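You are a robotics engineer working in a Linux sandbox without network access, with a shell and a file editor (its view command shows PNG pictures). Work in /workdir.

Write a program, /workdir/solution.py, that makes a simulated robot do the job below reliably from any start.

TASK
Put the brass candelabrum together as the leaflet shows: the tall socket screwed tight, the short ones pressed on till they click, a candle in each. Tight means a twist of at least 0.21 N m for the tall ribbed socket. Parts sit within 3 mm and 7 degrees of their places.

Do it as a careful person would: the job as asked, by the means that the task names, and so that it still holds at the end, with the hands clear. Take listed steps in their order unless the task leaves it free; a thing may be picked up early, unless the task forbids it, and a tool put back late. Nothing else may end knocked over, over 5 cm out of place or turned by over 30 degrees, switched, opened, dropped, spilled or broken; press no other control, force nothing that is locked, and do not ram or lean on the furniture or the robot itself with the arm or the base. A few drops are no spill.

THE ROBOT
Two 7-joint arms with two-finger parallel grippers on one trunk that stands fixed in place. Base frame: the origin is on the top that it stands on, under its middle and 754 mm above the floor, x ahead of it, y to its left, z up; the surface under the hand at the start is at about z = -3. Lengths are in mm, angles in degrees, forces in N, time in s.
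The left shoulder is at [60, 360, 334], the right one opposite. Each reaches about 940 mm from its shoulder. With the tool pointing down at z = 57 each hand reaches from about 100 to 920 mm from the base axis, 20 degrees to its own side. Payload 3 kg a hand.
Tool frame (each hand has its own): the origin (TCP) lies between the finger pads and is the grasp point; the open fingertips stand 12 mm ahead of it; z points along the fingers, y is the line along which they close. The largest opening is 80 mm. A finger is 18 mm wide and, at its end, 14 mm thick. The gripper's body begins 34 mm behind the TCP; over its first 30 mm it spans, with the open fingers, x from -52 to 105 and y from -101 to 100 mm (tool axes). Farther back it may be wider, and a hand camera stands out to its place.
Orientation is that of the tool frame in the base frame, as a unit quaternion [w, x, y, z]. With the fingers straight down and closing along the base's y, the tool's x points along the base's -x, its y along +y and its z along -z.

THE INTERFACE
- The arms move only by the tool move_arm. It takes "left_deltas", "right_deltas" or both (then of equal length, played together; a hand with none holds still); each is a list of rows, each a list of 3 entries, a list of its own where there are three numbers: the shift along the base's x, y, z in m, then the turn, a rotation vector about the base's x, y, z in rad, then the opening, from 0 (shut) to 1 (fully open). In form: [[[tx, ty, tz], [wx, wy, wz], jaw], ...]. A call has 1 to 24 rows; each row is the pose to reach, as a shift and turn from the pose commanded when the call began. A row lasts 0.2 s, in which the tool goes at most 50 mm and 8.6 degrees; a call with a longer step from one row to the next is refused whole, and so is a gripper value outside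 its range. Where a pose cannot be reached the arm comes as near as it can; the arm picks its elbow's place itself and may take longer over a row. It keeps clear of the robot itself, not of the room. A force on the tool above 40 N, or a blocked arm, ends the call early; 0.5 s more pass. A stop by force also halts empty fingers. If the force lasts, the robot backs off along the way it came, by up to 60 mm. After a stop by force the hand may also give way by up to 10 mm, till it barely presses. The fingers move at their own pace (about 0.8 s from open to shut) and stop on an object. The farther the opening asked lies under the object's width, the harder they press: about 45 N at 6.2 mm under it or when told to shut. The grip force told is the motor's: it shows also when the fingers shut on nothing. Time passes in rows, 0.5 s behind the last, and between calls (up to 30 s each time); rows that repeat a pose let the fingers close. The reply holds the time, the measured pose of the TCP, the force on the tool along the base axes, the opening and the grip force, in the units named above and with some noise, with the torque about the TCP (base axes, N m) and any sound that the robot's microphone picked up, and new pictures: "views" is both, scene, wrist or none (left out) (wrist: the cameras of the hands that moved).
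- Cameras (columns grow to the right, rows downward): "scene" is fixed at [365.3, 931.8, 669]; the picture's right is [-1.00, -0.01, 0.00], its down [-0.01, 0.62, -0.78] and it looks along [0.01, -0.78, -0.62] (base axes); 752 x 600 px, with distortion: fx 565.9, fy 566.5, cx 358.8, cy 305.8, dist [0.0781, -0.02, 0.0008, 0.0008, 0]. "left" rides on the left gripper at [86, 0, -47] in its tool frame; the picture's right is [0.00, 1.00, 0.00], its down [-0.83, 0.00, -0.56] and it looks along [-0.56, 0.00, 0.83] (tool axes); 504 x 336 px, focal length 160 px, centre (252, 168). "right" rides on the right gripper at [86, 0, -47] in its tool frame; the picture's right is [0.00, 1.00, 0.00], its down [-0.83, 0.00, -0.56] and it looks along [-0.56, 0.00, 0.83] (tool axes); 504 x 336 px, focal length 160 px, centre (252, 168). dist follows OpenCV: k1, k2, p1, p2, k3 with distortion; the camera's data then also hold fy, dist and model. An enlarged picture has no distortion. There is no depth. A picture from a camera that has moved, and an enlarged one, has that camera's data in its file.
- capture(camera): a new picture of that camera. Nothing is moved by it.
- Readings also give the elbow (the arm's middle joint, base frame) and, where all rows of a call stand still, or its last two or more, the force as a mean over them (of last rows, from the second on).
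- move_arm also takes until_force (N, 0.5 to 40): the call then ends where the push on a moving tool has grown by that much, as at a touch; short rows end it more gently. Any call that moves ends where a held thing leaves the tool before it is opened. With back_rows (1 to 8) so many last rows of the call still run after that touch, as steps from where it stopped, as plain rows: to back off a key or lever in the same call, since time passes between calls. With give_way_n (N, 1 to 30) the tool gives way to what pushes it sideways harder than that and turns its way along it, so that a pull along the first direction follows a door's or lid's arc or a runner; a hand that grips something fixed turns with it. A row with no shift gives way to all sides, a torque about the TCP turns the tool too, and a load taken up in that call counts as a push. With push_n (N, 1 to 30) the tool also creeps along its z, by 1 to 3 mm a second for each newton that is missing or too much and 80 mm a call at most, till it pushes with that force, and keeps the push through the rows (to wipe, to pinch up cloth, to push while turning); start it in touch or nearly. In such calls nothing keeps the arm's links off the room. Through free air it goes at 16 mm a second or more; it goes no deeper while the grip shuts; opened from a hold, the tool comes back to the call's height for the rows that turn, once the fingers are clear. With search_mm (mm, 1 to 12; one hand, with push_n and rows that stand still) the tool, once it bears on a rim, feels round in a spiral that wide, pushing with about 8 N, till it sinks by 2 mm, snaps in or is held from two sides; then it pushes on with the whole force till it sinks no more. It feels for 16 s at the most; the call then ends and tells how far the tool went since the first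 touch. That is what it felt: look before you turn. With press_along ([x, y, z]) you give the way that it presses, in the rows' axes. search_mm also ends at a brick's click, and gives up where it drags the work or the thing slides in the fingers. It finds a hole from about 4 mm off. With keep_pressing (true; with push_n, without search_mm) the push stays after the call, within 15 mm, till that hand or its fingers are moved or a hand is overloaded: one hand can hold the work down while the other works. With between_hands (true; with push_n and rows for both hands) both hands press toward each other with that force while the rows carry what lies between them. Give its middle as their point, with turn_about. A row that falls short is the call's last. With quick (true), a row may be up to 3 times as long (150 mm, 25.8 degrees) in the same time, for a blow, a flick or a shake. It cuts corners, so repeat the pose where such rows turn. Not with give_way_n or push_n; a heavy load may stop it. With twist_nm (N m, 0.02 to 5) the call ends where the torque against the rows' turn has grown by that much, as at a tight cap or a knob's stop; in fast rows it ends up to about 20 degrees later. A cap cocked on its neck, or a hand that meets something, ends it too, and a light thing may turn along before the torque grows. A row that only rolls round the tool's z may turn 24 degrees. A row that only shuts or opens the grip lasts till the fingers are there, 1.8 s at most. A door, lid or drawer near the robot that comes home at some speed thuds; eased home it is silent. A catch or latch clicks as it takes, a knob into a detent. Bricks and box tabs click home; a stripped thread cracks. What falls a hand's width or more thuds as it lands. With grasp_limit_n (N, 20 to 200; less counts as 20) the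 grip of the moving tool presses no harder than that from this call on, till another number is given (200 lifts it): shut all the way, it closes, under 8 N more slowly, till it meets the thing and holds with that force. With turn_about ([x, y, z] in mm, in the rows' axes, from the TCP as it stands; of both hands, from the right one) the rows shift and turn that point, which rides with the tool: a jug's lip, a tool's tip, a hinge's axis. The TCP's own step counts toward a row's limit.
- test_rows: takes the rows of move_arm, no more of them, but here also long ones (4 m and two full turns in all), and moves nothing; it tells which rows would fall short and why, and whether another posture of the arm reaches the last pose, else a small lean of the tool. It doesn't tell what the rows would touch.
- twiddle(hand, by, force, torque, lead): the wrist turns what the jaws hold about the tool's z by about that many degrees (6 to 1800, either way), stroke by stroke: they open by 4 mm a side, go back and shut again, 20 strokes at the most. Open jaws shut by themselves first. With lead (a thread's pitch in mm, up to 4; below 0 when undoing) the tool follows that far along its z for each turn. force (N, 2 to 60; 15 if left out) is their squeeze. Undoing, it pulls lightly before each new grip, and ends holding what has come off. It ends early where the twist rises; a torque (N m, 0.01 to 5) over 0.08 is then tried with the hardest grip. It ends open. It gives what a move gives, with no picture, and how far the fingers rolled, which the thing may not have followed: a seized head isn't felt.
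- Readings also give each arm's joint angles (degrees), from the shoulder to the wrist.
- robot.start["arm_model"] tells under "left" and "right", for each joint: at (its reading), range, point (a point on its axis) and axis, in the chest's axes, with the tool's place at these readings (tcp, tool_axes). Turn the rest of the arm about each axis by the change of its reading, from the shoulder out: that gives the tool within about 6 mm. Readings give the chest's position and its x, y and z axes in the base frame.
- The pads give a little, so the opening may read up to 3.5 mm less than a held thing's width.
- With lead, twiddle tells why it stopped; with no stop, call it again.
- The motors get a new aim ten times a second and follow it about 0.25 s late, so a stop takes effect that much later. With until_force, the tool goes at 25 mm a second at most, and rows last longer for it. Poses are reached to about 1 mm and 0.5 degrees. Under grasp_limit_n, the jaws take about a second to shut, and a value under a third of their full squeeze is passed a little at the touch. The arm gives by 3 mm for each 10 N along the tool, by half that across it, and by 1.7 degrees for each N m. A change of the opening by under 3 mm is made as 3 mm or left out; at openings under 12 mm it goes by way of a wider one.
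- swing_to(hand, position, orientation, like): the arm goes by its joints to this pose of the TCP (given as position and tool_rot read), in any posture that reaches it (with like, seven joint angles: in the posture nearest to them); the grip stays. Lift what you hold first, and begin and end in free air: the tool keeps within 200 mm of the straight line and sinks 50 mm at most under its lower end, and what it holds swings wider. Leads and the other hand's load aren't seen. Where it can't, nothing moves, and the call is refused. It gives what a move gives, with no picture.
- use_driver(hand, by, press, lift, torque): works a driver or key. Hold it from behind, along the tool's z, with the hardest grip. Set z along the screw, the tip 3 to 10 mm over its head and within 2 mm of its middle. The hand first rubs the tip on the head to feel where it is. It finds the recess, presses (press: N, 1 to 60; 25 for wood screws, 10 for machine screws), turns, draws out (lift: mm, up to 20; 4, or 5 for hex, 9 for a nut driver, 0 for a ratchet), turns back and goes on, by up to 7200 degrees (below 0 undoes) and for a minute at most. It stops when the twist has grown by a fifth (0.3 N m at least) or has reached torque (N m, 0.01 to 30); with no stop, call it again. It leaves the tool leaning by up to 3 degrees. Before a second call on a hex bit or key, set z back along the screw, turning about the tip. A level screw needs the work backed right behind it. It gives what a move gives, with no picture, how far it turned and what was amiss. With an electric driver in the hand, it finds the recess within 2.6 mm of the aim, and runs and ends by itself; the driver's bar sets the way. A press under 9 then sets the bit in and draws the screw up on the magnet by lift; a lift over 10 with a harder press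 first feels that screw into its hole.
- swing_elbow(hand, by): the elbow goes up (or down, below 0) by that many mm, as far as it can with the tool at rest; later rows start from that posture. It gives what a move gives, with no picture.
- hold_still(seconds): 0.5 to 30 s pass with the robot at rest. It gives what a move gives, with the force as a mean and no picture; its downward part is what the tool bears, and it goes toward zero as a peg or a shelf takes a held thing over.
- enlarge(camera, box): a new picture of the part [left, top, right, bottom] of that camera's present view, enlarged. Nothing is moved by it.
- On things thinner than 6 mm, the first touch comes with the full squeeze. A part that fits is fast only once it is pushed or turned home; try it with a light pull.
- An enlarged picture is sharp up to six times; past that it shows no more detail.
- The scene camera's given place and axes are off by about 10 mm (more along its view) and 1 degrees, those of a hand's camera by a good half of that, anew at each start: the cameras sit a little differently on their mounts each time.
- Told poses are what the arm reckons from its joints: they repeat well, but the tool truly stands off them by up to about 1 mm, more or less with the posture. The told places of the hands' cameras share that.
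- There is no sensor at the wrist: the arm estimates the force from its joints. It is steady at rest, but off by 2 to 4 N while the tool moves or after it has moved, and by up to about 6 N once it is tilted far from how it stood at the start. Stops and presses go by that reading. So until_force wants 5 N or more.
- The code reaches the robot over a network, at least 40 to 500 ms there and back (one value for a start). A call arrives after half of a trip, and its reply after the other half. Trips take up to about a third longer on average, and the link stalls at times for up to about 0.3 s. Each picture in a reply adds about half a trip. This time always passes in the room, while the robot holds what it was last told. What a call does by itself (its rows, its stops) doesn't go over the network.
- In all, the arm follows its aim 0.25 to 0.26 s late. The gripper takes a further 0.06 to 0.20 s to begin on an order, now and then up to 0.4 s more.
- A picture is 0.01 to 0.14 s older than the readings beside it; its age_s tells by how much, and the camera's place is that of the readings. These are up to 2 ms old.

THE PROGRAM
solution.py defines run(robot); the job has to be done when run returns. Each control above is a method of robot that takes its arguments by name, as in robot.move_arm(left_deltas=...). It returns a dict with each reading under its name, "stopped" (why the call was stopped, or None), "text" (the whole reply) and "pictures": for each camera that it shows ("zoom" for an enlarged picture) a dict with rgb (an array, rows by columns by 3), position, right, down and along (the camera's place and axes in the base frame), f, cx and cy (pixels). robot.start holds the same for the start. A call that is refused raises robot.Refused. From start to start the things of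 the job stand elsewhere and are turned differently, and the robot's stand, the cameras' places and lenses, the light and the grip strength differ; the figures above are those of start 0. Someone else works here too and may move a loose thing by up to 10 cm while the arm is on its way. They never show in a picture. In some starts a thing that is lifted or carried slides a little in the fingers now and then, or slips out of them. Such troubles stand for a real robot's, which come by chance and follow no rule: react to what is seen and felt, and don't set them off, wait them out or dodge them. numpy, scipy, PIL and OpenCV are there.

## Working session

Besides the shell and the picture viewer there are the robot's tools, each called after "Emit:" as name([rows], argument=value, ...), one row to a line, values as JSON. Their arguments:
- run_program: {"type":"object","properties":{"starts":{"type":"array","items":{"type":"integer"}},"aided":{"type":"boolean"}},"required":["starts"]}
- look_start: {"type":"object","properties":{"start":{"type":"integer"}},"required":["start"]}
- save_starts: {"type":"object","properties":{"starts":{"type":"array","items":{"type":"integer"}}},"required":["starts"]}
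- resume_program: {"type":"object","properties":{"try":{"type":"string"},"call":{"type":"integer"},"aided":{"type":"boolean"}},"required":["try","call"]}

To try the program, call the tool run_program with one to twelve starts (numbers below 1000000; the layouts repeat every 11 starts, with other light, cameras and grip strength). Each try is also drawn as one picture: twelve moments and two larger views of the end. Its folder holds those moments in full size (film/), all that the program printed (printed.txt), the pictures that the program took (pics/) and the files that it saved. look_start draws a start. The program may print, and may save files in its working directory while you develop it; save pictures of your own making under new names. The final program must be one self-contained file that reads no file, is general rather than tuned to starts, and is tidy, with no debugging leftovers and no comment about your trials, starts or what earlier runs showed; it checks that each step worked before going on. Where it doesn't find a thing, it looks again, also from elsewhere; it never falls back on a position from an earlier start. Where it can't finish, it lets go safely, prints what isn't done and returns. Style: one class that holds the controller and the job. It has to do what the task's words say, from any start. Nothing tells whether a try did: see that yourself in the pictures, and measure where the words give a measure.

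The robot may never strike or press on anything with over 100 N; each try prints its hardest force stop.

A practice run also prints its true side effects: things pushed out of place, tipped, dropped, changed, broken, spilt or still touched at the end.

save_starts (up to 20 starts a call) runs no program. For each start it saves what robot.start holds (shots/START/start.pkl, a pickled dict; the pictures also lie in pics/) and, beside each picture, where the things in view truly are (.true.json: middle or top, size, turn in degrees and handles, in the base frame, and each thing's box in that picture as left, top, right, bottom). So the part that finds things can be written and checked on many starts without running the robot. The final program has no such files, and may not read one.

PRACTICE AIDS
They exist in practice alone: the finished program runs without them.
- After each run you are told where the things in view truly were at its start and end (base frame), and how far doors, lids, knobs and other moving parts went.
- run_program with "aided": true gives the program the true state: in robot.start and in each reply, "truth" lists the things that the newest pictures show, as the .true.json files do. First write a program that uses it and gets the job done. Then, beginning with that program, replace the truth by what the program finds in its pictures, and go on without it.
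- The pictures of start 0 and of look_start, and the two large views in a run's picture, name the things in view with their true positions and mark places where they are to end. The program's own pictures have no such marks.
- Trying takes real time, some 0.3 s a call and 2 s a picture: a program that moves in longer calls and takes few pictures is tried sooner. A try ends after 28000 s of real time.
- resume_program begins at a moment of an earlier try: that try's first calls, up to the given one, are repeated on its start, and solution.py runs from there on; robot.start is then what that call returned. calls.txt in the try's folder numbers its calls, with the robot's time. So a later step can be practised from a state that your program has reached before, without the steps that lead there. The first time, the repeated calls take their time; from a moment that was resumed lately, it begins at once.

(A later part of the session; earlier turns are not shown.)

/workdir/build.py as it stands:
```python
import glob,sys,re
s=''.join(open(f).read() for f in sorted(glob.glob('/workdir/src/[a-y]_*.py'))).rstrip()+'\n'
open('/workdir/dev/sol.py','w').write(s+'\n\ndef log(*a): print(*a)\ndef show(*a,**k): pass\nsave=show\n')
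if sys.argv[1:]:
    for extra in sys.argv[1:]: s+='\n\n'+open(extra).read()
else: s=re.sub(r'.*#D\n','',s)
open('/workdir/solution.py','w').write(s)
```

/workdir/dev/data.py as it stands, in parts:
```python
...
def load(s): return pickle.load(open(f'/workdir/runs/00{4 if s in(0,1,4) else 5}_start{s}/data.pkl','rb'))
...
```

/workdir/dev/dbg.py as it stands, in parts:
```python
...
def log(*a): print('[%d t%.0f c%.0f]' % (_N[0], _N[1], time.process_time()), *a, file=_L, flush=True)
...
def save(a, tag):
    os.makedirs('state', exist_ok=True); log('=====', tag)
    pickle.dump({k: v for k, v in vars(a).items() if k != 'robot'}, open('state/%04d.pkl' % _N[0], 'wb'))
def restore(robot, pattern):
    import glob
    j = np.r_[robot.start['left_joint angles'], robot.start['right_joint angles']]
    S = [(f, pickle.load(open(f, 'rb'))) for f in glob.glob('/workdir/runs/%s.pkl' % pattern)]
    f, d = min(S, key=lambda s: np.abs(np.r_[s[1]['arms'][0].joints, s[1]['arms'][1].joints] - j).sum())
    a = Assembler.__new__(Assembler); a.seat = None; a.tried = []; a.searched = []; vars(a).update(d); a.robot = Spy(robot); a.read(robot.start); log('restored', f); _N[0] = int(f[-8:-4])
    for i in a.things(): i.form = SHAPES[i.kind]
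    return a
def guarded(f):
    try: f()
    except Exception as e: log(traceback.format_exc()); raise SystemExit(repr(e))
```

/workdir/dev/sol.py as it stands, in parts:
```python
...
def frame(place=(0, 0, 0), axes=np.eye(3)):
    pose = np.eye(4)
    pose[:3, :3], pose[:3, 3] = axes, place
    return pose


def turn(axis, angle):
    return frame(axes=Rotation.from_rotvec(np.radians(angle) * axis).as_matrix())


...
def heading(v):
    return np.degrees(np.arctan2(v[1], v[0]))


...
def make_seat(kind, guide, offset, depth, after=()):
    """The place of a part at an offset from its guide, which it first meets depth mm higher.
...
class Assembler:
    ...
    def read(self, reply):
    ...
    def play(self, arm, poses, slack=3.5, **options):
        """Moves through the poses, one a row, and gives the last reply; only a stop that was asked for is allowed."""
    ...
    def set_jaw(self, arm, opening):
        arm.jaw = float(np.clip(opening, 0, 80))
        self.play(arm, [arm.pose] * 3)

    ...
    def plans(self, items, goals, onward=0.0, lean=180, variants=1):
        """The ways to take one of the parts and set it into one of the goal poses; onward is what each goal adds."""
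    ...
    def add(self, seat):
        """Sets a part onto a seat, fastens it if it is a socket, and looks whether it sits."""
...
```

```bash
cd /workdir; grep -h "R T" runs/03[0-3]*/log.txt | head -12 | cut -c1-220; for r in 027_start22 027_start25 027_start28 027_start30 027_start40 027_start32; do n=$(grep -n "rose" runs/$r/log.txt | head -1 | cut -d: -f1); echo $r; sed -n "$n,$((n+10))p" runs/$r/log.txt | grep -o "T \[[^]]*\] o [0-9.]* [0-9.]*" | awk '{printf "%s/%s ", $4,$6}'; echo; done; grep -h "twiddle" runs/027_start22/log.txt | cut -c1-600
```

```text
[1133 t1777 c1] R T tip [([248.0, 137.0, 83.0], 0)]
[1155 t1814 c1] R T tip [([248.0, 137.0, 83.0], 0)]
[1176 t1851 c1] R T tip [([248.0, 137.0, 83.0], 0)]
[1197 t1888 c2] R T tip [([248.0, 137.0, 83.0], 0)]
[1218 t1925 c2] R T tip [([248.0, 137.0, 83.0], 0)]
[1239 t1962 c2] R T tip [([248.0, 137.0, 83.0], 0)]
[1260 t2000 c2] R T tip [([247.0, 136.0, 83.0], 0)]
[1277 t2030 c2] R T tip [([247.0, 136.0, 83.0], 0)]
[1318 t2106 c2] R T lean [([247.0, 136.0, 83.0], 0)]
[1363 t2188 c2] R T lean [([247.0, 135.0, 83.0], 0)]
[1399 t2259 c2] R T lean [([247.0, 135.0, 83.0], 0)]
[1430 t2316 c3] R T lean [([247.0, 135.0, 83.0], 0)]
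027_start22
-0.13]/45.3 -0.12]/29.4 -0.09]/29.4 0.11]/29.4 0.33]/29.4 -0.09]/38.4 -0.07]/38.4 -0.01]/38.4 0.0]/38.4 -0.09]/38.4 
027_start25
-0.17]/46.5 -0.12]/29.4 0.07]/29.4 0.08]/29.4 0.17]/29.4 0.15]/29.4 0.14]/29.8 0.07]/29.8 0.15]/29.8 0.19]/29.8 -0.19]/38.8 
027_start28
0.03]/46.2 0.03]/29.4 0.06]/29.4 0.22]/29.4 0.37]/29.4 0.01]/38.3 -0.17]/38.3 -0.12]/38.3 -0.02]/38.3 -0.09]/38.3 
027_start30
-0.11]/45.4 -0.1]/29.4 -0.11]/29.4 0.17]/29.4 0.32]/29.4 -0.11]/38.6 -0.08]/38.6 0.02]/38.6 -0.1]/38.6 -0.06]/38.6 
027_start40
0.01]/46.3 -0.04]/29.1 0.26]/29.1 0.33]/29.1 0.0]/38.2 -0.12]/38.2 0.07]/38.2 0.08]/38.2 0.11]/38.2 0.0]/38.2 
027_start32
0.09]/45.2 0.16]/29.3 0.31]/29.3 0.36]/29.3 0.46]/29.3 0.44]/29.3 0.36]/29.3 0.42]/29.3 0.45]/29.3 0.53]/29.3 0.02]/38.2 
[384 t615 c116]   . twiddle r 0 {'by': 540, 'force': 20, 'torque': 0.315, 'lead': 1.25} [377.2, 103.9, 206.6] F [-0.2, 0.5, -0.2] T [0.02, -0.07, -0.09] o 45.0 0.1 [ 34  13  22 123  -6  46 -40] {'fingers rolled': '540.0', 'strokes': '5'}
[385 t657 c116]   . twiddle r 0 {'by': 540, 'force': 20, 'torque': 0.315, 'lead': 1.25} [377.6, 104.0, 204.5] F [0.3, 0.6, -0.5] T [0.12, 0.13, -0.01] o 45.0 0.1 [ 29  14  27 123  -8  46 -39] {'fingers rolled': '540.0', 'strokes': '5'}
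[386 t695 c116]   . twiddle r 0 {'by': 540, 'force': 20, 'torque': 0.315, 'lead': 1.25} [377.8, 103.1, 203.8] F [-0.2, -0.2, -0.9] T [0.02, 0.11, -0.13] o 45.3 0.1 [ 23  14  33 124 -10  45 -68] {'stopped': 'the twist at the wrist rose to the torque asked for', 'fingers rolled': '374.0', 'strokes': '5'}
```

```bash
cd /workdir; grep -h "tall r" -A12 shots/*/pics/*scene*.true.json 2>/dev/null | head -30; python3 - <<'E'
import json,glob
for f in sorted(glob.glob('/workdir/shots/*/pics/*scene*.true.json'))[:11]:
    d=json.load(open(f)); d=d if isinstance(d,list) else d.get('things',d)
    print([(t['name'][:14],t.get('yaw')) for t in d if 'tall' in t['name'] or 'foot' in t['name']])
E
```

```text
{"time_s": 0.0, "things": [{"name": "candelabrum foot", "centre": [377.0, 104.0, 84.0], "size": [150.0, 150.0, 175.0], "yaw": -19.0, "tilt": 0, "foot_top_z": [-3.0, 172.0], "box": [325, 230, 406, 338]}, {"name": "tall column", "centre": [331.0, 477.0, 42.0], "size": [38.0, 36.0, 70.0], "yaw": -99.0, "tilt": 0, "foot_top_z": [7.0, 77.0], "box": [386, 438, 414, 494]}, {"name": "brass ball", "centre": [259.0, 553.0, 12.0], "size": [37.0, 35.0, 30.0], "yaw": -135.0, "tilt": 0, "foot_top_z": [-3.0, 27.0], "box": [446, 516, 479, 552]}, {"name": "curved arm", "centre": [449.0, 358.0, 21.0], "size": [224.0, 32.0, 30.0], "yaw": -99.0, "tilt": 0, "foot_top_z": [7.0, 36.0], "box": [292, 352, 338, 475]}, {"name": "curved arm", "centre": [388.0, 367.0, 21.0], "size": [224.0, 32.0, 30.0], "yaw": -99.0, "tilt": 0, "foot_top_z": [7.0, 36.0], "box": [337, 356, 376, 482]}, {"name": "drip pan", "centre": [232.0, 289.0, 11.0], "size": [44.0, 44.0, 9.0], "yaw": 140.0, "tilt": 0, "foot_top_z": [7.0, 16.0], "box": [442, 365, 471, 389]}, {"name": "short candle", "centre": [381.0, -103.0, 57.0], "size":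 [21.0, 21.0, 100.0], "yaw": -100.0, "tilt": 0, "foot_top_z": [7.0, 107.0], "box": [359, 202, 369, 241]}, {"name": "drip pan", "centre": [323.0, 403.0, 11.0], "size": [44.0, 44.0, 9.0], "yaw": -89.0, "tilt": 0, "foot_top_z": [7.0, 16.0], "box": [388, 420, 419, 445]}, {"name": "short candle", "centre": [372.0, -155.0, 57.0], "size": [21.0, 21.0, 100.0], "yaw": -100.0, "tilt": 0, "foot_top_z": [7.0, 107.0], "box": [364, 191, 374, 229]}, {"name": "drip pan", "centre": [250.0, 378.0, 11.0], "size": [44.0, 44.0, 9.0], "yaw": -99.0, "tilt": 0, "foot_top_z": [7.0, 16.0], "box": [436, 407, 468, 435]}, {"name": "short candle", "centre": [363.0, -206.0, 57.0], "size": [21.0, 21.0, 100.0], "yaw": -100.0, "tilt": 0, "foot_top_z": [7.0, 107.0], "box": [368, 179, 377, 217]}, {"name": "drip pan", "centre": [306.0, 250.0, 11.0], "size": [44.0, 44.0, 9.0], "yaw": -82.0, "tilt": 0, "foot_top_z": [7.0, 16.0], "box": [395, 349, 422, 371]}, {"name": "short candle", "centre": [354.0, -257.0, 57.0], "size": [21.0, 21.0, 100.0], "yaw": -100.0, "tilt": 0, "foot_top_z": [7.0, 107.0], "box": [372, 169, 381, 206]}, {"name": "drip pan", "centre": [147.0, -272.0, 11.0], "size": [44.0, 44.0, 9.0], "yaw": -179.0, "tilt": 0, "foot_top_z": [7.0, 16.0], "box": [454, 200, 473, 213]}, {"name": "short candle", "centre": [345.0, -308.0, 57.0], "size": [21.0, 21.0, 100.0], "yaw": -100.0, "tilt": 0, "foot_top_z": [7.0, 107.0], "box": [375, 159, 384, 196]}, {"name": "tall ribbed socket", "centre": [316.0, -152.0, 23.0], "size": [33.0, 33.0, 56.0], "yaw": -151.0, "tilt": 90, "foot_top_z": [7.0, 40.0], "box": [380, 219, 409, 238]}]}
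--
{"time_s": 0.0, "things": [{"name": "candelabrum foot", "centre": [217.0, 102.0, 83.0], "size": [150.0, 150.0, 175.0], "yaw": -35.0, "tilt": 0, "foot_top_z": [-5.0, 170.0], "box": [400, 259, 482, 360]}, {"name": "tall column", "centre": [321.0, 506.0, 40.0], "size": [38.0, 36.0, 70.0], "yaw": -99.0, "tilt": 0, "foot_top_z": [5.0, 75.0], "box": [272, 466, 302, 511]}, {"name": "brass ball", "centre": [221.0, 529.0, 20.0], "size": [37.0, 35.0, 30.0], "yaw": -105.0, "tilt": 0, "foot_top_z": [5.0, 35.0], "box": [331, 522, 358, 554]}, {"name": "curved arm", "centre": [439.0, 387.0, 20.0], "size": [224.0, 32.0, 30.0], "yaw": -99.0, "tilt": 0, "foot_top_z": [5.0, 35.0], "box": [210, 352, 303, 460]}, {"name": "curved arm", "centre": [378.0, 396.0, 20.0], "size": [224.0, 32.0, 30.0], "yaw": -99.0, "tilt": 0, "foot_top_z": [5.0, 35.0], "box": [241, 368, 333, 480]}, {"name": "drip pan", "centre": [315.0, 432.0, 10.0], "size": [44.0, 44.0, 9.0], "yaw": -99.0, "tilt": 0, "foot_top_z": [5.0, 14.0], "box": [301, 440, 330, 469]}, {"name": "short candle", "centre": [371.0, -75.0, 55.0], "size": [21.0, 21.0, 100.0], "yaw": -98.0, "tilt": 0, "foot_top_z": [5.0, 105.0], "box": [393, 204, 405, 241]}, {"name": "drip pan", "centre": [303.0, 358.0, 10.0], "size": [44.0, 44.0, 9.0], "yaw": -99.0, "tilt": 0, "foot_top_z": [5.0, 14.0], "box": [329, 405, 356, 431]}, {"name": "short candle", "centre": [364.0, -126.0, 55.0], "size": [21.0, 21.0, 100.0], "yaw": -98.0, "tilt": 0, "foot_top_z": [5.0, 105.0], "box": [404, 190, 416, 227]}, {"name": "drip pan", "centre": [199.0, 437.0, 8.0], "size": [44.0, 44.0, 9.0], "yaw": -33.0, "tilt": 24, "foot_top_z": [-8.0, 24.0], "box": [369, 471, 398, 503]}, {"name": "short candle", "centre": [357.0, -178.0, 55.0], "size": [21.0, 21.0, 100.0], "yaw": -98.0, "tilt":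 0, "foot_top_z": [5.0, 105.0], "box": [415, 176, 428, 213]}, {"name": "drip pan", "centre": [202.0, 342.0, 10.0], "size": [44.0, 44.0, 9.0], "yaw": 159.0, "tilt": 0, "foot_top_z": [5.0, 14.0], "box": [390, 419, 418, 446]}, {"name": "short candle", "centre": [350.0, -229.0, 55.0], "size": [21.0, 21.0, 100.0], "yaw": -98.0, "tilt": 0, "foot_top_z": [5.0, 105.0], "box": [426, 164, 438, 200]}, {"name": "drip pan", "centre": [175.0, -181.0, 10.0], "size": [44.0, 44.0, 9.0], "yaw": -61.0, "tilt": 0, "foot_top_z": [5.0, 14.0], "box": [490, 227, 511, 244]}, {"name": "short candle", "centre": [343.0, -281.0, 55.0], "size": [21.0, 21.0, 100.0], "yaw": -98.0, "tilt": 0, "foot_top_z": [5.0, 105.0], "box": [437, 152, 449, 188]}, {"name": "tall ribbed socket", "centre": [424.0, -234.0, 11.0], "size": [33.0, 33.0, 56.0], "yaw": -1.0, "tilt": 90, "foot_top_z": [-7.0, 30.0], "box": [390, 182, 410, 206]}]}
--
{"time_s": 0.0, "things": [{"name": "candelabrum foot", "centre": [261.0, 119.0, 86.0], "size": [150.0, 150.0, 175.0], "yaw": 51.0, "tilt": 0, "foot_top_z": [-2.0, 173.0], "box": [280, 246, 366, 342]}, {"name": "tall column", "centre": [250.0, 626.0, 15.0], "size": [38.0, 36.0, 70.0], "yaw": -28.0, "tilt": 93, "foot_top_z": [-10.0, 40.0], "box": [81, 159, 115, 194]}, {"name": "brass ball", "centre": [265.0, 515.0, 23.0], "size": [37.0, 35.0, 30.0], "yaw": -104.0, "tilt": 0, "foot_top_z": [8.0, 38.0], "box": [134, 184, 158, 206]}, {"name": "curved arm", "centre": [440.0, 369.0, 23.0], "size": [224.0, 32.0, 30.0], "yaw": -104.0, "tilt": 0, "foot_top_z": [8.0, 38.0], "box": [227, 132, 307, 206]}, {"name": "curved arm", "centre": [380.0, 384.0, 23.0], "size": [224.0, 32.0, 30.0], "yaw": -104.0, "tilt": 0, "foot_top_z": [8.0, 38.0], "box": [201, 148, 282, 225]}, {"name": "drip pan", "centre":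 [320.0, 424.0, 13.0], "size": [44.0, 44.0, 9.0], "yaw": -104.0, "tilt": 0, "foot_top_z": [8.0, 17.0], "box": [192, 189, 217, 211]}, {"name": "short candle", "centre": [323.0, -82.0, 58.0], "size": [21.0, 21.0, 100.0], "yaw": -104.0, "tilt": 0, "foot_top_z": [8.0, 108.0], "box": [436, 298, 455, 329]}, {"name": "drip pan", "centre": [308.0, 338.0, 13.0], "size": [44.0, 44.0, 9.0], "yaw": -171.0, "tilt": 0, "foot_top_z": [8.0, 17.0], "box": [226, 213, 250, 236]}, {"name": "short candle", "centre": [310.0, -133.0, 58.0], "size": [21.0, 21.0, 100.0], "yaw": -104.0, "tilt": 0, "foot_top_z": [8.0, 108.0], "box": [460, 320, 480, 351]}, {"name": "drip pan", "centre": [243.0, 451.0, 13.0], "size": [44.0, 44.0, 9.0], "yaw": 39.0, "tilt": 0, "foot_top_z": [8.0, 17.0], "box": [154, 211, 179, 233]}, {"name": "short candle", "centre": [298.0, -183.0, 58.0], "size": [21.0, 21.0, 100.0], "yaw": -104.0, "tilt": 0, "foot_top_z": [8.0, 108.0], "box": [484, 342, 506, 372]}, {"name": "drip pan", "centre": [193.0, 362.0, 13.0], "size": [44.0, 44.0, 9.0], "yaw": 15.0, "tilt": 0, "foot_top_z": [8.0, 17.0], "box": [174, 252, 200, 276]}, {"name": "short candle", "centre": [285.0, -234.0, 58.0], "size": [21.0, 21.0, 100.0], "yaw": -104.0, "tilt": 0, "foot_top_z": [8.0, 108.0], "box": [509, 365, 534, 395]}, {"name": "drip pan", "centre": [97.0, -66.0, 13.0], "size": [44.0, 44.0, 9.0], "yaw": -85.0, "tilt": 0, "foot_top_z": [8.0, 17.0], "box": [349, 419, 378, 449]}, {"name": "short candle", "centre": [273.0, -284.0, 58.0], "size": [21.0, 21.0, 100.0], "yaw": -104.0, "tilt": 0, "foot_top_z": [8.0, 108.0], "box": [536, 389, 563, 418]}, {"name": "tall ribbed socket", "centre": [272.0, -86.0, 25.0], "size": [33.0, 33.0, 56.0], "yaw": -85.0, "tilt": 90, "foot_top_z": [8.0, 41.0], "box": [411, 335, 449, 365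]}]}
--
{"time_s": 0.0, "things": [{"name": "candelabrum foot", "centre": [377.0, 104.0, 80.0], "size": [150.0, 150.0, 175.0], "yaw": -19.0, "tilt": 0, "foot_top_z": [-8.0, 167.0], "box": [324, 194, 409, 305]}, {"name": "tall column", "centre": [331.0, 477.0, 37.0], "size": [38.0, 36.0, 70.0], "yaw": -99.0, "tilt": 0, "foot_top_z": [2.0, 72.0], "box": [297, 420, 326, 472]}, {"name": "brass ball", "centre": [259.0, 553.0, 7.0], "size": [37.0, 35.0, 30.0], "yaw": -135.0, "tilt": 0, "foot_top_z": [-8.0, 22.0], "box": [328, 511, 359, 546]}, {"name": "curved arm", "centre": [449.0, 358.0, 17.0], "size": [224.0, 32.0, 30.0], "yaw": -99.0, "tilt": 0, "foot_top_z": [2.0, 32.0], "box": [220, 312, 310, 426]}, {"name": "curved arm", "centre": [388.0, 367.0, 17.0], "size": [224.0, 32.0, 30.0], "yaw": -99.0, "tilt": 0, "foot_top_z": [2.0, 32.0], "box": [256, 325, 344, 444]}, {"name": "drip pan", "centre": [232.0, 289.0, 7.0], "size": [44.0, 44.0, 9.0], "yaw": 140.0, "tilt": 0, "foot_top_z": [2.0, 11.0], "box": [404, 357, 434, 384]}, {"name": "short candle", "centre": [381.0, -103.0, 52.0], "size": [21.0, 21.0, 100.0], "yaw": -100.0, "tilt": 0, "foot_top_z": [2.0, 102.0], "box": [392, 156, 405, 198]}, {"name": "drip pan", "centre": [323.0, 403.0, 7.0], "size": [44.0, 44.0, 9.0], "yaw": -89.0, "tilt": 0, "foot_top_z": [2.0, 11.0], "box": [321, 400, 352, 429]}, {"name": "short candle", "centre": [372.0, -155.0, 52.0], "size": [21.0, 21.0, 100.0], "yaw": -100.0, "tilt": 0, "foot_top_z": [2.0, 102.0], "box": [404, 143, 417, 184]}, {"name": "drip pan", "centre": [250.0, 378.0, 7.0], "size": [44.0, 44.0, 9.0], "yaw": -99.0, "tilt": 0, "foot_top_z": [2.0, 11.0], "box": [375, 400, 406, 430]}, {"name": "short candle", "centre": [363.0, -206.0, 52.0], "size": [21.0, 21.0, 100.0], "yaw": -100.0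, "tilt": 0, "foot_top_z": [2.0, 102.0], "box": [415, 129, 428, 171]}, {"name": "drip pan", "centre": [306.0, 250.0, 7.0], "size": [44.0, 44.0, 9.0], "yaw": -82.0, "tilt": 0, "foot_top_z": [2.0, 11.0], "box": [365, 327, 394, 352]}, {"name": "short candle", "centre": [354.0, -257.0, 52.0], "size": [21.0, 21.0, 100.0], "yaw": -100.0, "tilt": 0, "foot_top_z": [2.0, 102.0], "box": [426, 118, 438, 158]}, {"name": "drip pan", "centre": [147.0, -272.0, 7.0], "size": [44.0, 44.0, 9.0], "yaw": -179.0, "tilt": 0, "foot_top_z": [2.0, 11.0], "box": [517, 169, 539, 185]}, {"name": "short candle", "centre": [345.0, -308.0, 52.0], "size": [21.0, 21.0, 100.0], "yaw": -100.0, "tilt": 0, "foot_top_z": [2.0, 102.0], "box": [436, 106, 448, 147]}, {"name": "tall ribbed socket", "centre": [316.0, -152.0, 19.0], "size": [33.0, 33.0, 56.0], "yaw": -151.0, "tilt": 90, "foot_top_z": [2.0, 35.0], "box": [420, 180, 451, 199]}]}
--
{"time_s": 0.0, "things": [{"name": "candelabrum foot", "centre": [217.0, 102.0, 85.0], "size": [150.0, 150.0, 175.0], "yaw": -35.0, "tilt": 0, "foot_top_z": [-2.0, 173.0], "box": [411, 245, 499, 361]}, {"name": "tall column", "centre": [321.0, 506.0, 43.0], "size": [38.0, 36.0, 70.0], "yaw": -99.0, "tilt": 0, "foot_top_z": [8.0, 78.0], "box": [281, 455, 313, 514]}, {"name": "brass ball", "centre": [221.0, 529.0, 23.0], "size": [37.0, 35.0, 30.0], "yaw": -105.0, "tilt": 0, "foot_top_z": [8.0, 38.0], "box": [350, 519, 382, 556]}, {"name": "curved arm", "centre": [439.0, 387.0, 23.0], "size": [224.0, 32.0, 30.0], "yaw": -99.0, "tilt": 0, "foot_top_z": [8.0, 37.0], "box": [205, 352, 308, 464]}, {"name": "curved arm", "centre": [378.0, 396.0, 23.0], "size": [224.0, 32.0, 30.0], "yaw": -99.0, "tilt": 0, "foot_top_z": [8.0, 37.0], "box": [241, 366, 341, 484]}, {"name": "drip pan",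 "centre": [315.0, 432.0, 12.0], "size": [44.0, 44.0, 9.0], "yaw": -99.0, "tilt": 0, "foot_top_z": [8.0, 17.0], "box": [310, 439, 342, 470]}, {"name": "short candle", "centre": [371.0, -75.0, 58.0], "size": [21.0, 21.0, 100.0], "yaw": -98.0, "tilt": 0, "foot_top_z": [8.0, 108.0], "box": [397, 209, 409, 250]}, {"name": "drip pan", "centre": [303.0, 358.0, 12.0], "size": [44.0, 44.0, 9.0], "yaw": -99.0, "tilt": 0, "foot_top_z": [8.0, 17.0], "box": [339, 404, 369, 431]}, {"name": "short candle", "centre": [364.0, -126.0, 58.0], "size": [21.0, 21.0, 100.0], "yaw": -98.0, "tilt": 0, "foot_top_z": [8.0, 108.0], "box": [408, 198, 420, 239]}, {"name": "drip pan", "centre": [199.0, 437.0, 11.0], "size": [44.0, 44.0, 9.0], "yaw": -33.0, "tilt": 24, "foot_top_z": [-5.0, 26.0], "box": [389, 467, 424, 503]}, {"name": "short candle", "centre": [357.0, -178.0, 58.0], "size": [21.0, 21.0, 100.0], "yaw": -98.0, "tilt": 0, "foot_top_z": [8.0, 108.0], "box": [418, 187, 431, 227]}, {"name": "drip pan", "centre": [202.0, 342.0, 12.0], "size": [44.0, 44.0, 9.0], "yaw": 159.0, "tilt": 0, "foot_top_z": [8.0, 17.0], "box": [409, 415, 441, 444]}, {"name": "short candle", "centre": [350.0, -229.0, 58.0], "size": [21.0, 21.0, 100.0], "yaw": -98.0, "tilt": 0, "foot_top_z": [8.0, 108.0], "box": [429, 177, 441, 217]}, {"name": "drip pan", "centre": [175.0, -181.0, 12.0], "size": [44.0, 44.0, 9.0], "yaw": -61.0, "tilt": 0, "foot_top_z": [8.0, 17.0], "box": [497, 239, 519, 254]}, {"name": "short candle", "centre": [343.0, -281.0, 58.0], "size": [21.0, 21.0, 100.0], "yaw": -98.0, "tilt": 0, "foot_top_z": [8.0, 108.0], "box": [439, 168, 450, 206]}, {"name": "tall ribbed socket", "centre": [424.0, -234.0, 14.0], "size": [33.0, 33.0, 56.0], "yaw": -1.0, "tilt": 90, "foot_top_z": [-5.0, 33.0], "box": [391, 203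, 409, 225]}]}
--
{"time_s": 0.0, "things": [{"name": "candelabrum foot", "centre": [234.0, 93.0, 82.0], "size": [150.0, 150.0, 175.0], "yaw": 156.0, "tilt": 0, "foot_top_z": [-5.0, 170.0], "box": [391, 255, 458, 361]}, {"name": "tall column", "centre": [319.0, 476.0, 40.0], "size": [38.0, 36.0, 70.0], "yaw": -95.0, "tilt": 0, "foot_top_z": [5.0, 75.0], "box": [275, 440, 304, 491]}, {"name": "brass ball", "centre": [226.0, 554.0, 12.0], "size": [37.0, 35.0, 30.0], "yaw": 176.0, "tilt": 90, "foot_top_z": [-11.0, 35.0], "box": [309, 534, 340, 568]}, {"name": "curved arm", "centre": [445.0, 365.0, 19.0], "size": [224.0, 32.0, 30.0], "yaw": -95.0, "tilt": 0, "foot_top_z": [5.0, 34.0], "box": [208, 345, 298, 448]}, {"name": "curved arm", "centre": [384.0, 370.0, 19.0], "size": [224.0, 32.0, 30.0], "yaw": -95.0, "tilt": 0, "foot_top_z": [5.0, 34.0], "box": [241, 357, 328, 465]}, {"name": "drip pan", "centre": [213.0, 322.0, 9.0], "size": [44.0, 44.0, 9.0], "yaw": -122.0, "tilt": 0, "foot_top_z": [5.0, 14.0], "box": [384, 408, 412, 434]}, {"name": "short candle", "centre": [401.0, -99.0, 55.0], "size": [21.0, 21.0, 100.0], "yaw": -95.0, "tilt": 0, "foot_top_z": [5.0, 105.0], "box": [382, 209, 392, 247]}, {"name": "drip pan", "centre": [312.0, 326.0, 9.0], "size": [44.0, 44.0, 9.0], "yaw": -95.0, "tilt": 0, "foot_top_z": [5.0, 14.0], "box": [326, 392, 354, 416]}, {"name": "short candle", "centre": [397.0, -151.0, 55.0], "size": [21.0, 21.0, 100.0], "yaw": -95.0, "tilt": 0, "foot_top_z": [5.0, 105.0], "box": [392, 198, 404, 235]}, {"name": "drip pan", "centre": [240.0, 463.0, 9.0], "size": [44.0, 44.0, 9.0], "yaw": 169.0, "tilt": 0, "foot_top_z": [5.0, 14.0], "box": [329, 474, 360, 506]}, {"name": "short candle", "centre": [392.0, -202.0, 55.0], "size": [21.0, 21.0, 100.0], "yaw":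 -95.0, "tilt": 0, "foot_top_z": [5.0, 105.0], "box": [403, 187, 414, 223]}, {"name": "drip pan", "centre": [286.0, 237.0, 7.0], "size": [44.0, 44.0, 9.0], "yaw": -147.0, "tilt": 22, "foot_top_z": [-9.0, 23.0], "box": [363, 363, 389, 380]}, {"name": "short candle", "centre": [388.0, -254.0, 55.0], "size": [21.0, 21.0, 100.0], "yaw": -95.0, "tilt": 0, "foot_top_z": [5.0, 105.0], "box": [413, 176, 423, 213]}, {"name": "drip pan", "centre": [201.0, -150.0, 9.0], "size": [44.0, 44.0, 9.0], "yaw": 73.0, "tilt": 0, "foot_top_z": [5.0, 14.0], "box": [472, 252, 494, 267]}, {"name": "short candle", "centre": [383.0, -306.0, 55.0], "size": [21.0, 21.0, 100.0], "yaw": -95.0, "tilt": 0, "foot_top_z": [5.0, 105.0], "box": [422, 167, 432, 203]}, {"name": "tall ribbed socket", "centre": [337.0, -113.0, 21.0], "size": [33.0, 33.0, 56.0], "yaw": -173.0, "tilt": 90, "foot_top_z": [5.0, 38.0], "box": [403, 240, 431, 259]}]}
< truncated lines 12-21 >
...ot_top_z": [6.0, 36.0], "box": [264, 366, 356, 481]}, {"name": "curved arm", "centre": [314.0, 365.0, 21.0], "size": [224.0, 32.0, 30.0], "yaw": -97.0, "tilt": 0, "foot_top_z": [6.0, 36.0], "box": [317, 365, 412, 473]}, {"name": "drip pan", "centre": [250.0, 433.0, 11.0], "size": [44.0, 44.0, 9.0], "yaw": -91.0, "tilt": 0, "foot_top_z": [6.0, 15.0], "box": [371, 452, 404, 484]}, {"name": "short candle", "centre": [371.0, -59.0, 56.0], "size": [21.0, 21.0, 100.0], "yaw": -91.0, "tilt": 0, "foot_top_z": [6.0, 106.0], "box": [435, 223, 448, 265]}, {"name": "drip pan", "centre": [224.0, 364.0, 11.0], "size": [44.0, 44.0, 9.0], "yaw": 86.0, "tilt": 0, "foot_top_z": [6.0, 15.0], "box": [410, 424, 442, 454]}, {"name": "short candle", "centre": [370.0, -111.0, 56.0], "size": [21.0, 21.0, 100.0], "yaw": -91.0, "tilt": 0, "foot_top_z": [6.0, 106.0], "box":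 [446, 212, 458, 253]}, {"name": "drip pan", "centre": [158.0, 426.0, 11.0], "size": [44.0, 44.0, 9.0], "yaw": -176.0, "tilt": 0, "foot_top_z": [6.0, 15.0], "box": [438, 474, 473, 509]}, {"name": "short candle", "centre": [370.0, -163.0, 56.0], "size": [21.0, 21.0, 100.0], "yaw": -91.0, "tilt": 0, "foot_top_z": [6.0, 106.0], "box": [456, 202, 467, 241]}, {"name": "drip pan", "centre": [169.0, 296.0, 11.0], "size": [44.0, 44.0, 9.0], "yaw": 149.0, "tilt": 0, "foot_top_z": [6.0, 15.0], "box": [464, 407, 496, 434]}, {"name": "short candle", "centre": [369.0, -215.0, 56.0], "size": [21.0, 21.0, 100.0], "yaw": -91.0, "tilt": 0, "foot_top_z": [6.0, 106.0], "box": [464, 192, 475, 231]}, {"name": "short candle", "centre": [369.0, -267.0, 56.0], "size": [21.0, 21.0, 100.0], "yaw": -91.0, "tilt": 0, "foot_top_z": [6.0, 106.0], "box": [473, 183, 483, 221]}, {"name": "tall ribbed socket", "centre": [317.0, -82.0, 23.0], "size": [33.0, 33.0, 56.0], "yaw": -106.0, "tilt": 90, "foot_top_z": [6.0, 39.0], "box": [456, 253, 485, 276]}, {"name": "short socket", "centre": [275.0, -153.0, 26.0], "size": [30.0, 30.0, 40.0], "yaw": -91.0, "tilt": 0, "foot_top_z": [6.0, 46.0], "box": [493, 239, 510, 263]}]}
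--
{"time_s": 0.0, "things": [{"name": "candelabrum foot", "centre": [263.0, 109.0, 83.0], "size": [150.0, 150.0, 175.0], "yaw": -109.0, "tilt": 0, "foot_top_z": [-5.0, 170.0], "box": [400, 236, 485, 347]}, {"name": "tall column", "centre": [262.0, 530.0, 40.0], "size": [38.0, 36.0, 70.0], "yaw": 55.0, "tilt": 0, "foot_top_z": [5.0, 75.0], "box": [319, 476, 349, 530]}, {"name": "brass ball", "centre": [202.0, 529.0, 20.0], "size": [37.0, 35.0, 30.0], "yaw": -2.0, "tilt": 0, "foot_top_z": [5.0, 35.0], "box": [362, 513, 393, 547]}, {"name": "curved arm", "centre": [422.0, 411.0, 20.0], "size": [224.0, 32.0, 30.0], "yaw": -96.0, "tilt": 0, "foot_top_z": [5.0, 35.0], "box": [225, 349, 323, 461]}, {"name": "curved arm", "centre": [360.0, 417.0, 20.0], "size": [224.0, 32.0, 30.0], "yaw": -96.0, "tilt": 0, "foot_top_z": [5.0, 35.0], "box": [259, 364, 355, 482]}, {"name": "drip pan", "centre": [295.0, 449.0, 10.0], "size": [44.0, 44.0, 9.0], "yaw": -96.0, "tilt": 0, "foot_top_z": [5.0, 14.0], "box": [324, 438, 356, 469]}, {"name": "short candle", "centre": [371.0, -52.0, 55.0], "size": [21.0, 21.0, 100.0], "yaw": -96.0, "tilt": 0, "foot_top_z": [5.0, 105.0], "box": [414, 203, 427, 243]}, {"name": "drip pan", "centre": [288.0, 374.0, 10.0], "size": [44.0, 44.0, 9.0], "yaw": -96.0, "tilt": 0, "foot_top_z": [5.0, 14.0], "box": [353, 402, 383, 429]}, {"name": "short candle", "centre": [366.0, -104.0, 55.0], "size": [21.0, 21.0, 100.0], "yaw": -96.0, "tilt": 0, "foot_top_z": [5.0, 105.0], "box": [426, 190, 439, 230]}, {"name": "drip pan", "centre": [189.0, 433.0, 10.0], "size": [44.0, 44.0, 9.0], "yaw": -10.0, "tilt": 0, "foot_top_z": [5.0, 14.0], "box": [398, 458, 431, 491]}, {"name": "short candle", "centre": [360.0, -156.0, 55.0], "size": [21.0, 21.0, 100.0], "yaw": -96.0, "tilt":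 0, "foot_top_z": [5.0, 105.0], "box": [437, 179, 450, 218]}, {"name": "drip pan", "centre": [226.0, 291.0, 8.0], "size": [44.0, 44.0, 9.0], "yaw": -50.0, "tilt": 24, "foot_top_z": [-9.0, 25.0], "box": [412, 380, 441, 401]}, {"name": "short candle", "centre": [355.0, -207.0, 55.0], "size": [21.0, 21.0, 100.0], "yaw": -96.0, "tilt": 0, "foot_top_z": [5.0, 105.0], "box": [448, 167, 460, 206]}, {"name": "short candle", "centre": [350.0, -259.0, 55.0], "size": [21.0, 21.0, 100.0], "yaw": -96.0, "tilt": 0, "foot_top_z": [5.0, 105.0], "box": [458, 156, 470, 194]}, {"name": "tall ribbed socket", "centre": [253.0, -68.0, 22.0], "size": [33.0, 33.0, 56.0], "yaw": 89.0, "tilt": 90, "foot_top_z": [5.0, 38.0], "box": [467, 239, 489, 267]}, {"name": "short socket", "centre": [310.0, -72.0, 20.0], "size": [30.0, 30.0, 40.0], "yaw": -148.0, "tilt": 90, "foot_top_z": [5.0, 35.0], "box": [440, 236, 463, 252]}]}
--
{"time_s": 0.0, "things": [{"name": "candelabrum foot", "centre": [234.0, 93.0, 83.0], "size": [150.0, 150.0, 175.0], "yaw": 156.0, "tilt": 0, "foot_top_z": [-4.0, 171.0], "box": [255, 303, 354, 402]}, {"name": "tall column", "centre": [319.0, 476.0, 41.0], "size": [38.0, 36.0, 70.0], "yaw": -95.0, "tilt": 0, "foot_top_z": [6.0, 76.0], "box": [43, 227, 86, 263]}, {"name": "brass ball", "centre": [226.0, 554.0, 13.0], "size": [37.0, 35.0, 30.0], "yaw": 176.0, "tilt": 90, "foot_top_z": [-10.0, 36.0], "box": [-14, 285, 16, 312]}, {"name": "curved arm", "centre": [445.0, 365.0, 20.0], "size": [224.0, 32.0, 30.0], "yaw": -95.0, "tilt": 0, "foot_top_z": [6.0, 35.0], "box": [93, 163, 232, 214]}, {"name": "curved arm", "centre": [384.0, 370.0, 20.0], "size": [224.0, 32.0, 30.0], "yaw": -95.0, "tilt": 0, "foot_top_z": [6.0, 35.0], "box": [78, 198, 219, 250]}, {"name": "drip pan", "centre":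 [213.0, 322.0, 10.0], "size": [44.0, 44.0, 9.0], "yaw": -122.0, "tilt": 0, "foot_top_z": [6.0, 15.0], "box": [137, 322, 168, 351]}, {"name": "short candle", "centre": [401.0, -99.0, 56.0], "size": [21.0, 21.0, 100.0], "yaw": -95.0, "tilt": 0, "foot_top_z": [6.0, 106.0], "box": [440, 248, 462, 274]}, {"name": "drip pan", "centre": [312.0, 326.0, 10.0], "size": [44.0, 44.0, 9.0], "yaw": -95.0, "tilt": 0, "foot_top_z": [6.0, 15.0], "box": [151, 259, 181, 288]}, {"name": "short candle", "centre": [397.0, -151.0, 56.0], "size": [21.0, 21.0, 100.0], "yaw": -95.0, "tilt": 0, "foot_top_z": [6.0, 106.0], "box": [473, 257, 497, 284]}, {"name": "drip pan", "centre": [240.0, 463.0, 10.0], "size": [44.0, 44.0, 9.0], "yaw": 169.0, "tilt": 0, "foot_top_z": [6.0, 15.0], "box": [49, 287, 81, 316]}, {"name": "short candle", "centre": [392.0, -202.0, 56.0], "size": [21.0, 21.0, 100.0], "yaw": -95.0, "tilt": 0, "foot_top_z": [6.0, 106.0], "box": [507, 267, 532, 293]}, {"name": "drip pan", "centre": [286.0, 237.0, 8.0], "size": [44.0, 44.0, 9.0], "yaw": -147.0, "tilt": 22, "foot_top_z": [-8.0, 24.0], "box": [205, 286, 234, 315]}, {"name": "short candle", "centre": [388.0, -254.0, 56.0], "size": [21.0, 21.0, 100.0], "yaw": -95.0, "tilt": 0, "foot_top_z": [6.0, 106.0], "box": [540, 277, 568, 302]}, {"name": "drip pan", "centre": [201.0, -150.0, 10.0], "size": [44.0, 44.0, 9.0], "yaw": 73.0, "tilt": 0, "foot_top_z": [6.0, 15.0], "box": [444, 388, 474, 418]}, {"name": "short candle", "centre": [383.0, -306.0, 56.0], "size": [21.0, 21.0, 100.0], "yaw": -95.0, "tilt": 0, "foot_top_z": [6.0, 106.0], "box": [573, 286, 604, 312]}, {"name": "tall ribbed socket", "centre": [337.0, -113.0, 22.0], "size": [33.0, 33.0, 56.0], "yaw": -173.0, "tilt": 90, "foot_top_z": [6.0, 39.0], "box": [439, 290, 461, 330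]}]}
--
{"time_s": 0.0, "things": [{"name": "candelabrum foot", "centre": [296.0, 114.0, 80.0], "size": [150.0, 150.0, 175.0], "yaw": -159.0, "tilt": 0, "foot_top_z": [-8.0, 167.0], "box": [336, 239, 408, 330]}, {"name": "tall column", "centre": [262.0, 520.0, 37.0], "size": [38.0, 36.0, 70.0], "yaw": 156.0, "tilt": 0, "foot_top_z": [2.0, 72.0], "box": [279, 450, 306, 492]}, {"name": "brass ball", "centre": [151.0, 545.0, 7.0], "size": [37.0, 35.0, 30.0], "yaw": -168.0, "tilt": 0, "foot_top_z": [-8.0, 22.0], "box": [339, 508, 365, 539]}, {"name": "curved arm", "centre": [419.0, 389.0, 17.0], "size": [224.0, 32.0, 30.0], "yaw": -91.0, "tilt": 0, "foot_top_z": [2.0, 32.0], "box": [211, 331, 286, 433]}, {"name": "curved arm", "centre": [357.0, 390.0, 17.0], "size": [224.0, 32.0, 30.0], "yaw": -91.0, "tilt": 0, "foot_top_z": [2.0, 32.0], "box": [243, 341, 314, 447]}, {"name": "drip pan", "centre": [290.0, 416.0, 7.0], "size": [44.0, 44.0, 9.0], "yaw": -91.0, "tilt": 0, "foot_top_z": [2.0, 11.0], "box": [296, 405, 322, 430]}, {"name": "short candle", "centre": [409.0, -76.0, 52.0], "size": [21.0, 21.0, 100.0], "yaw": -91.0, "tilt": 0, "foot_top_z": [2.0, 102.0], "box": [355, 196, 364, 227]}, {"name": "drip pan", "centre": [289.0, 341.0, 7.0], "size": [44.0, 44.0, 9.0], "yaw": -91.0, "tilt": 0, "foot_top_z": [2.0, 11.0], "box": [316, 372, 340, 395]}, {"name": "short candle", "centre": [409.0, -128.0, 52.0], "size": [21.0, 21.0, 100.0], "yaw": -91.0, "tilt": 0, "foot_top_z": [2.0, 102.0], "box": [364, 181, 373, 214]}, {"name": "drip pan", "centre": [208.0, 406.0, 7.0], "size": [44.0, 44.0, 9.0], "yaw": -90.0, "tilt": 0, "foot_top_z": [2.0, 11.0], "box": [341, 417, 368, 443]}, {"name": "short candle", "centre": [408.0, -180.0, 52.0], "size": [21.0, 21.0, 100.0], "yaw": -91.0, "tilt":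 0, "foot_top_z": [2.0, 102.0], "box": [373, 169, 382, 202]}, {"name": "drip pan", "centre": [270.0, 259.0, 7.0], "size": [44.0, 44.0, 9.0], "yaw": -5.0, "tilt": 0, "foot_top_z": [2.0, 11.0], "box": [344, 343, 368, 364]}, {"name": "short candle", "centre": [407.0, -232.0, 52.0], "size": [21.0, 21.0, 100.0], "yaw": -91.0, "tilt": 0, "foot_top_z": [2.0, 102.0], "box": [381, 157, 390, 191]}, {"name": "drip pan", "centre": [185.0, -103.0, 7.0], "size": [44.0, 44.0, 9.0], "yaw": 39.0, "tilt": 0, "foot_top_z": [2.0, 11.0], "box": [444, 241, 463, 256]}, {"name": "short candle", "centre": [407.0, -284.0, 52.0], "size": [21.0, 21.0, 100.0], "yaw": -91.0, "tilt": 0, "foot_top_z": [2.0, 102.0], "box": [389, 147, 398, 179]}, {"name": "tall ribbed socket", "centre": [345.0, -65.0, 19.0], "size": [33.0, 33.0, 56.0], "yaw": 104.0, "tilt": 90, "foot_top_z": [2.0, 35.0], "box": [375, 224, 390, 248]}]}
--
{"time_s": 0.0, "things": [{"name": "candelabrum foot", "centre": [239.0, 5.0, 81.0], "size": [150.0, 150.0, 175.0], "yaw": -3.0, "tilt": 0, "foot_top_z": [-7.0, 168.0], "box": [189, 259, 299, 401]}, {"name": "tall column", "centre": [217.0, 455.0, 28.0], "size": [38.0, 36.0, 70.0], "yaw": 132.0, "tilt": 0, "foot_top_z": [-7.0, 63.0], "box": [147, 157, 175, 197]}, {"name": "brass ball", "centre": [206.0, 398.0, 18.0], "size": [37.0, 35.0, 30.0], "yaw": -90.0, "tilt": 0, "foot_top_z": [3.0, 33.0], "box": [150, 191, 174, 214]}, {"name": "curved arm", "centre": [412.0, 299.0, 18.0], "size": [224.0, 32.0, 30.0], "yaw": -90.0, "tilt": 0, "foot_top_z": [3.0, 33.0], "box": [269, 170, 322, 251]}, {"name": "curved arm", "centre": [350.0, 299.0, 18.0], "size": [224.0, 32.0, 30.0], "yaw": -90.0, "tilt": 0, "foot_top_z": [3.0, 33.0], "box": [236, 178, 286, 260]}, {"name": "drip pan", "centre": [281.0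, 323.0, 8.0], "size": [44.0, 44.0, 9.0], "yaw": -90.0, "tilt": 0, "foot_top_z": [3.0, 12.0], "box": [203, 212, 230, 231]}, {"name": "short candle", "centre": [433.0, -164.0, 53.0], "size": [21.0, 21.0, 100.0], "yaw": -90.0, "tilt": 0, "foot_top_z": [3.0, 103.0], "box": [418, 340, 439, 397]}, {"name": "drip pan", "centre": [280.0, 207.0, 8.0], "size": [44.0, 44.0, 9.0], "yaw": 74.0, "tilt": 0, "foot_top_z": [3.0, 12.0], "box": [219, 250, 248, 271]}, {"name": "short candle", "centre": [433.0, -216.0, 53.0], "size": [21.0, 21.0, 100.0], "yaw": -90.0, "tilt": 0, "foot_top_z": [3.0, 103.0], "box": [437, 370, 460, 426]}, {"name": "drip pan", "centre": [163.0, 330.0, 5.0], "size": [44.0, 44.0, 9.0], "yaw": 140.0, "tilt": 20, "foot_top_z": [-10.0, 20.0], "box": [132, 225, 159, 247]}, {"name": "short candle", "centre": [433.0, -268.0, 53.0], "size": [21.0, 21.0, 100.0], "yaw": -90.0, "tilt": 0, "foot_top_z": [3.0, 103.0], "box": [458, 403, 483, 461]}, {"name": "drip pan", "centre": [209.0, 226.0, 8.0], "size": [44.0, 44.0, 9.0], "yaw": 60.0, "tilt": 0, "foot_top_z": [3.0, 12.0], "box": [172, 254, 201, 275]}, {"name": "short candle", "centre": [433.0, -320.0, 53.0], "size": [21.0, 21.0, 100.0], "yaw": -90.0, "tilt": 0, "foot_top_z": [3.0, 103.0], "box": [480, 439, 508, 497]}, {"name": "drip pan", "centre": [128.0, -272.0, -2.0], "size": [44.0, 44.0, 9.0], "yaw": -15.0, "tilt": 0, "foot_top_z": [-7.0, 2.0], "box": [194, 541, 234, 582]}, {"name": "short candle", "centre": [433.0, -372.0, 53.0], "size": [21.0, 21.0, 100.0], "yaw": -90.0, "tilt": 0, "foot_top_z": [3.0, 103.0], "box": [505, 479, 536, 538]}, {"name": "tall ribbed socket", "centre": [372.0, -146.0, 20.0], "size": [33.0, 33.0, 56.0], "yaw": 145.0, "tilt": 90, "foot_top_z": [3.0, 36.0], "box": [353, 381, 401, 411]}]}
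--
[('candelabrum fo', -19.0), ('tall column', -99.0), ('tall ribbed so', -151.0)]
[('candelabrum fo', -35.0), ('tall column', -99.0), ('tall ribbed so', -1.0)]
[('candelabrum fo', 51.0), ('tall column', -28.0), ('tall ribbed so', -85.0)]
[('candelabrum fo', -19.0), ('tall column', -99.0), ('tall ribbed so', -151.0)]
[('candelabrum fo', -35.0), ('tall column', -99.0), ('tall ribbed so', -1.0)]
[('candelabrum fo', 156.0), ('tall column', -95.0), ('tall ribbed so', -173.0)]
[('candelabrum fo', -159.0), ('tall column', 156.0), ('tall ribbed so', 104.0)]
[('candelabrum fo', -3.0), ('tall column', 132.0), ('tall ribbed so', 145.0)]
[('candelabrum fo', 157.0), ('tall column', 125.0), ('tall ribbed so', 166.0)]
[('candelabrum fo', -118.0), ('tall column', 107.0), ('tall ribbed so', 121.0)]
[('candelabrum fo', 114.0), ('tall column', -27.0), ('tall ribbed so', -106.0)]
```

```bash
cd /workdir; cat > dev/t_x.py <<'E'
def run(robot):
    a = restore(robot, '034_start28/state/038*')
    def T():
        r = a.robot.capture(camera='scene')
        return [t['yaw'] for t in r.get('truth', []) if 'tall r' in t['name'] or 'foot' in t['name']]
    def screw(seat, item):
        plan = next(filter(a.reach, a.plans([item], seat.targets, lean=0)), None); arm = plan.arm
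        save(a, 'reached')
        def tw(**k):
            r = a.read(a.robot.twiddle(hand=arm.name, **k))
            log('R tw', k, r['stopped'], r.get('fingers rolled'), r.get('strokes'), arm.pose[:3, 3], arm.opening, T())
            return r['stopped']
        def steps(n, d, **o):
            a.set_jaw(arm, 0); out = [(arm.torque[2],)]; h = heading(arm.pose[:3, 0])
            for i in range(n):
                a.play(arm, [arm.pose @ turn(Z, d)] * 3, **o); out.append((arm.torque[2],))
                if arm.torque[2] - out[0][0] > 0.5: break
            a.set_jaw(arm, 40); out.append((arm.torque[2],))
            log('R steps', d, np.array(out).ravel(), 'turned %.1f' % (heading(arm.pose[:3, 0]) - h), arm.opening, T())
        for _ in range(5):
            if tw(by=540, force=8, lead=1.25): break
        steps(10, 1); steps(10, 1); steps(8, 2)
        for f in (4, 8, 15, 8):
            tw(by=-50, force=40, lead=-1.25, torque=0.6)
            tw(by=200, force=f, lead=1.25)
            steps(10, 1)
        raise SystemExit
    a.screw = screw
    seat = make_seat('tall socket', a.foot, frame(165 * Z), 10)
    try: guarded(lambda: a.add(seat))
    except SystemExit: pass
E
python3 build.py dev/dbg.py dev/t_x.py
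```

```text
(no output)
```

Emit:
resume_program(try="034_start28", call=380, aided=true)

```text
start 28: the program ran to its end; ended at 515 s after 0 calls; force stops 0; side effects: none; picture: runs/035_start28/film.png
truly, at the start (base frame, mm): candelabrum foot middle [230.0, 119.0, 80.0], turned -118.0 degrees; brass ball middle [261.0, 482.0, 17.0], turned -38.0 degrees; curved arm middle [397.0, 392.0, 17.0], turned -89.0 degrees; curved arm middle [335.0, 391.0, 17.0], turned -89.0 degrees; drip pan middle [267.0, 415.0, 7.0], turned -89.0 degrees; short candle middle [397.0, -74.0, 52.0], turned -89.0 degrees; drip pan middle [267.0, 340.0, 7.0], turned -89.0 degrees; short candle middle [398.0, -126.0, 52.0], turned -89.0 degrees; drip pan middle [197.0, 379.0, 7.0], turned -89.0 degrees; short candle middle [399.0, -178.0, 52.0], turned -89.0 degrees; drip pan middle [174.0, 292.0, 7.0], turned -154.0 degrees; short candle middle [399.0, -230.0, 52.0], turned -89.0 degrees; drip pan middle [207.0, -91.0, 7.0], turned -89.0 degrees; short candle middle [400.0, -282.0, 52.0], turned -89.0 degrees; tall ribbed socket middle [268.0, -110.0, 19.0], turned 121.0 degrees; short socket middle [330.0, -142.0, 17.0], turned -125.0 degrees
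truly, at the end (base frame, mm): candelabrum foot middle [230.0, 119.0, 80.0], turned -118.0 degrees; curved arm middle [230.0, 119.0, 107.0], turned -28.0 degrees; curved arm middle [230.0, 119.0, 123.0], turned -117.0 degrees; drip pan middle [267.0, 415.0, 7.0], turned -89.0 degrees; short candle middle [397.0, -74.0, 52.0], turned -89.0 degrees; drip pan middle [267.0, 340.0, 7.0], turned -89.0 degrees; short candle middle [398.0, -126.0, 52.0], turned -89.0 degrees; drip pan middle [197.0, 379.0, 7.0], turned -89.0 degrees; short candle middle [399.0, -178.0, 52.0], turned -89.0 degrees; drip pan middle [216.0, -265.0, 7.0], turned -107.0 degrees; short candle middle [399.0, -230.0, 52.0], turned -89.0 degrees; short candle middle [400.0, -282.0, 52.0], turned -89.0 degrees; tall ribbed socket middle [270.0, -108.0, 19.0], turned 32.0 degrees; short socket middle [328.0, -141.0, 17.0], turned 148.0 degrees; short socket middle [344.0, -272.0, 17.0], turned 67.0 degrees; short socket middle [99.0, -213.0, 7.0], turned 26.0 degrees
```

```bash
cd /workdir; tail -12 runs/035_start28/log.txt | cut -c1-200
```

```text
         ~^^
  File "solution.py", line 1792, in <lambda>
    try: guarded(lambda: a.add(seat))
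                         ~~~~~^^^^^^
  File "solution.py", line 1545, in add
    save(self, seat.kind)  #D
    ~~~~^^^^^^^^^^^^^^^^^
  File "solution.py", line 1749, in save
    pickle.dump({k: v for k, v in vars(a).items() if k != 'robot'}, open('state/%04d.pkl' % _N[0], 'wb'))
    ~~~~~~~~~~~^^^^^^^^^^^^^^^^^^^^^^^^^^^^^^^^^^^^^^^^^^^^^^^^^^^^^^^^^^^^^^^^^^^^^^^^^^^^^^^^^^^^^^^^^^
AttributeError: Can't get local object 'run.<locals>.screw'
```

```bash
cd /workdir; sed -i 's/    a.screw = screw/    Assembler.screw = lambda s, *k: screw(*k)/' dev/t_x.py; python3 build.py dev/dbg.py dev/t_x.py
```

```text
(no output)
```

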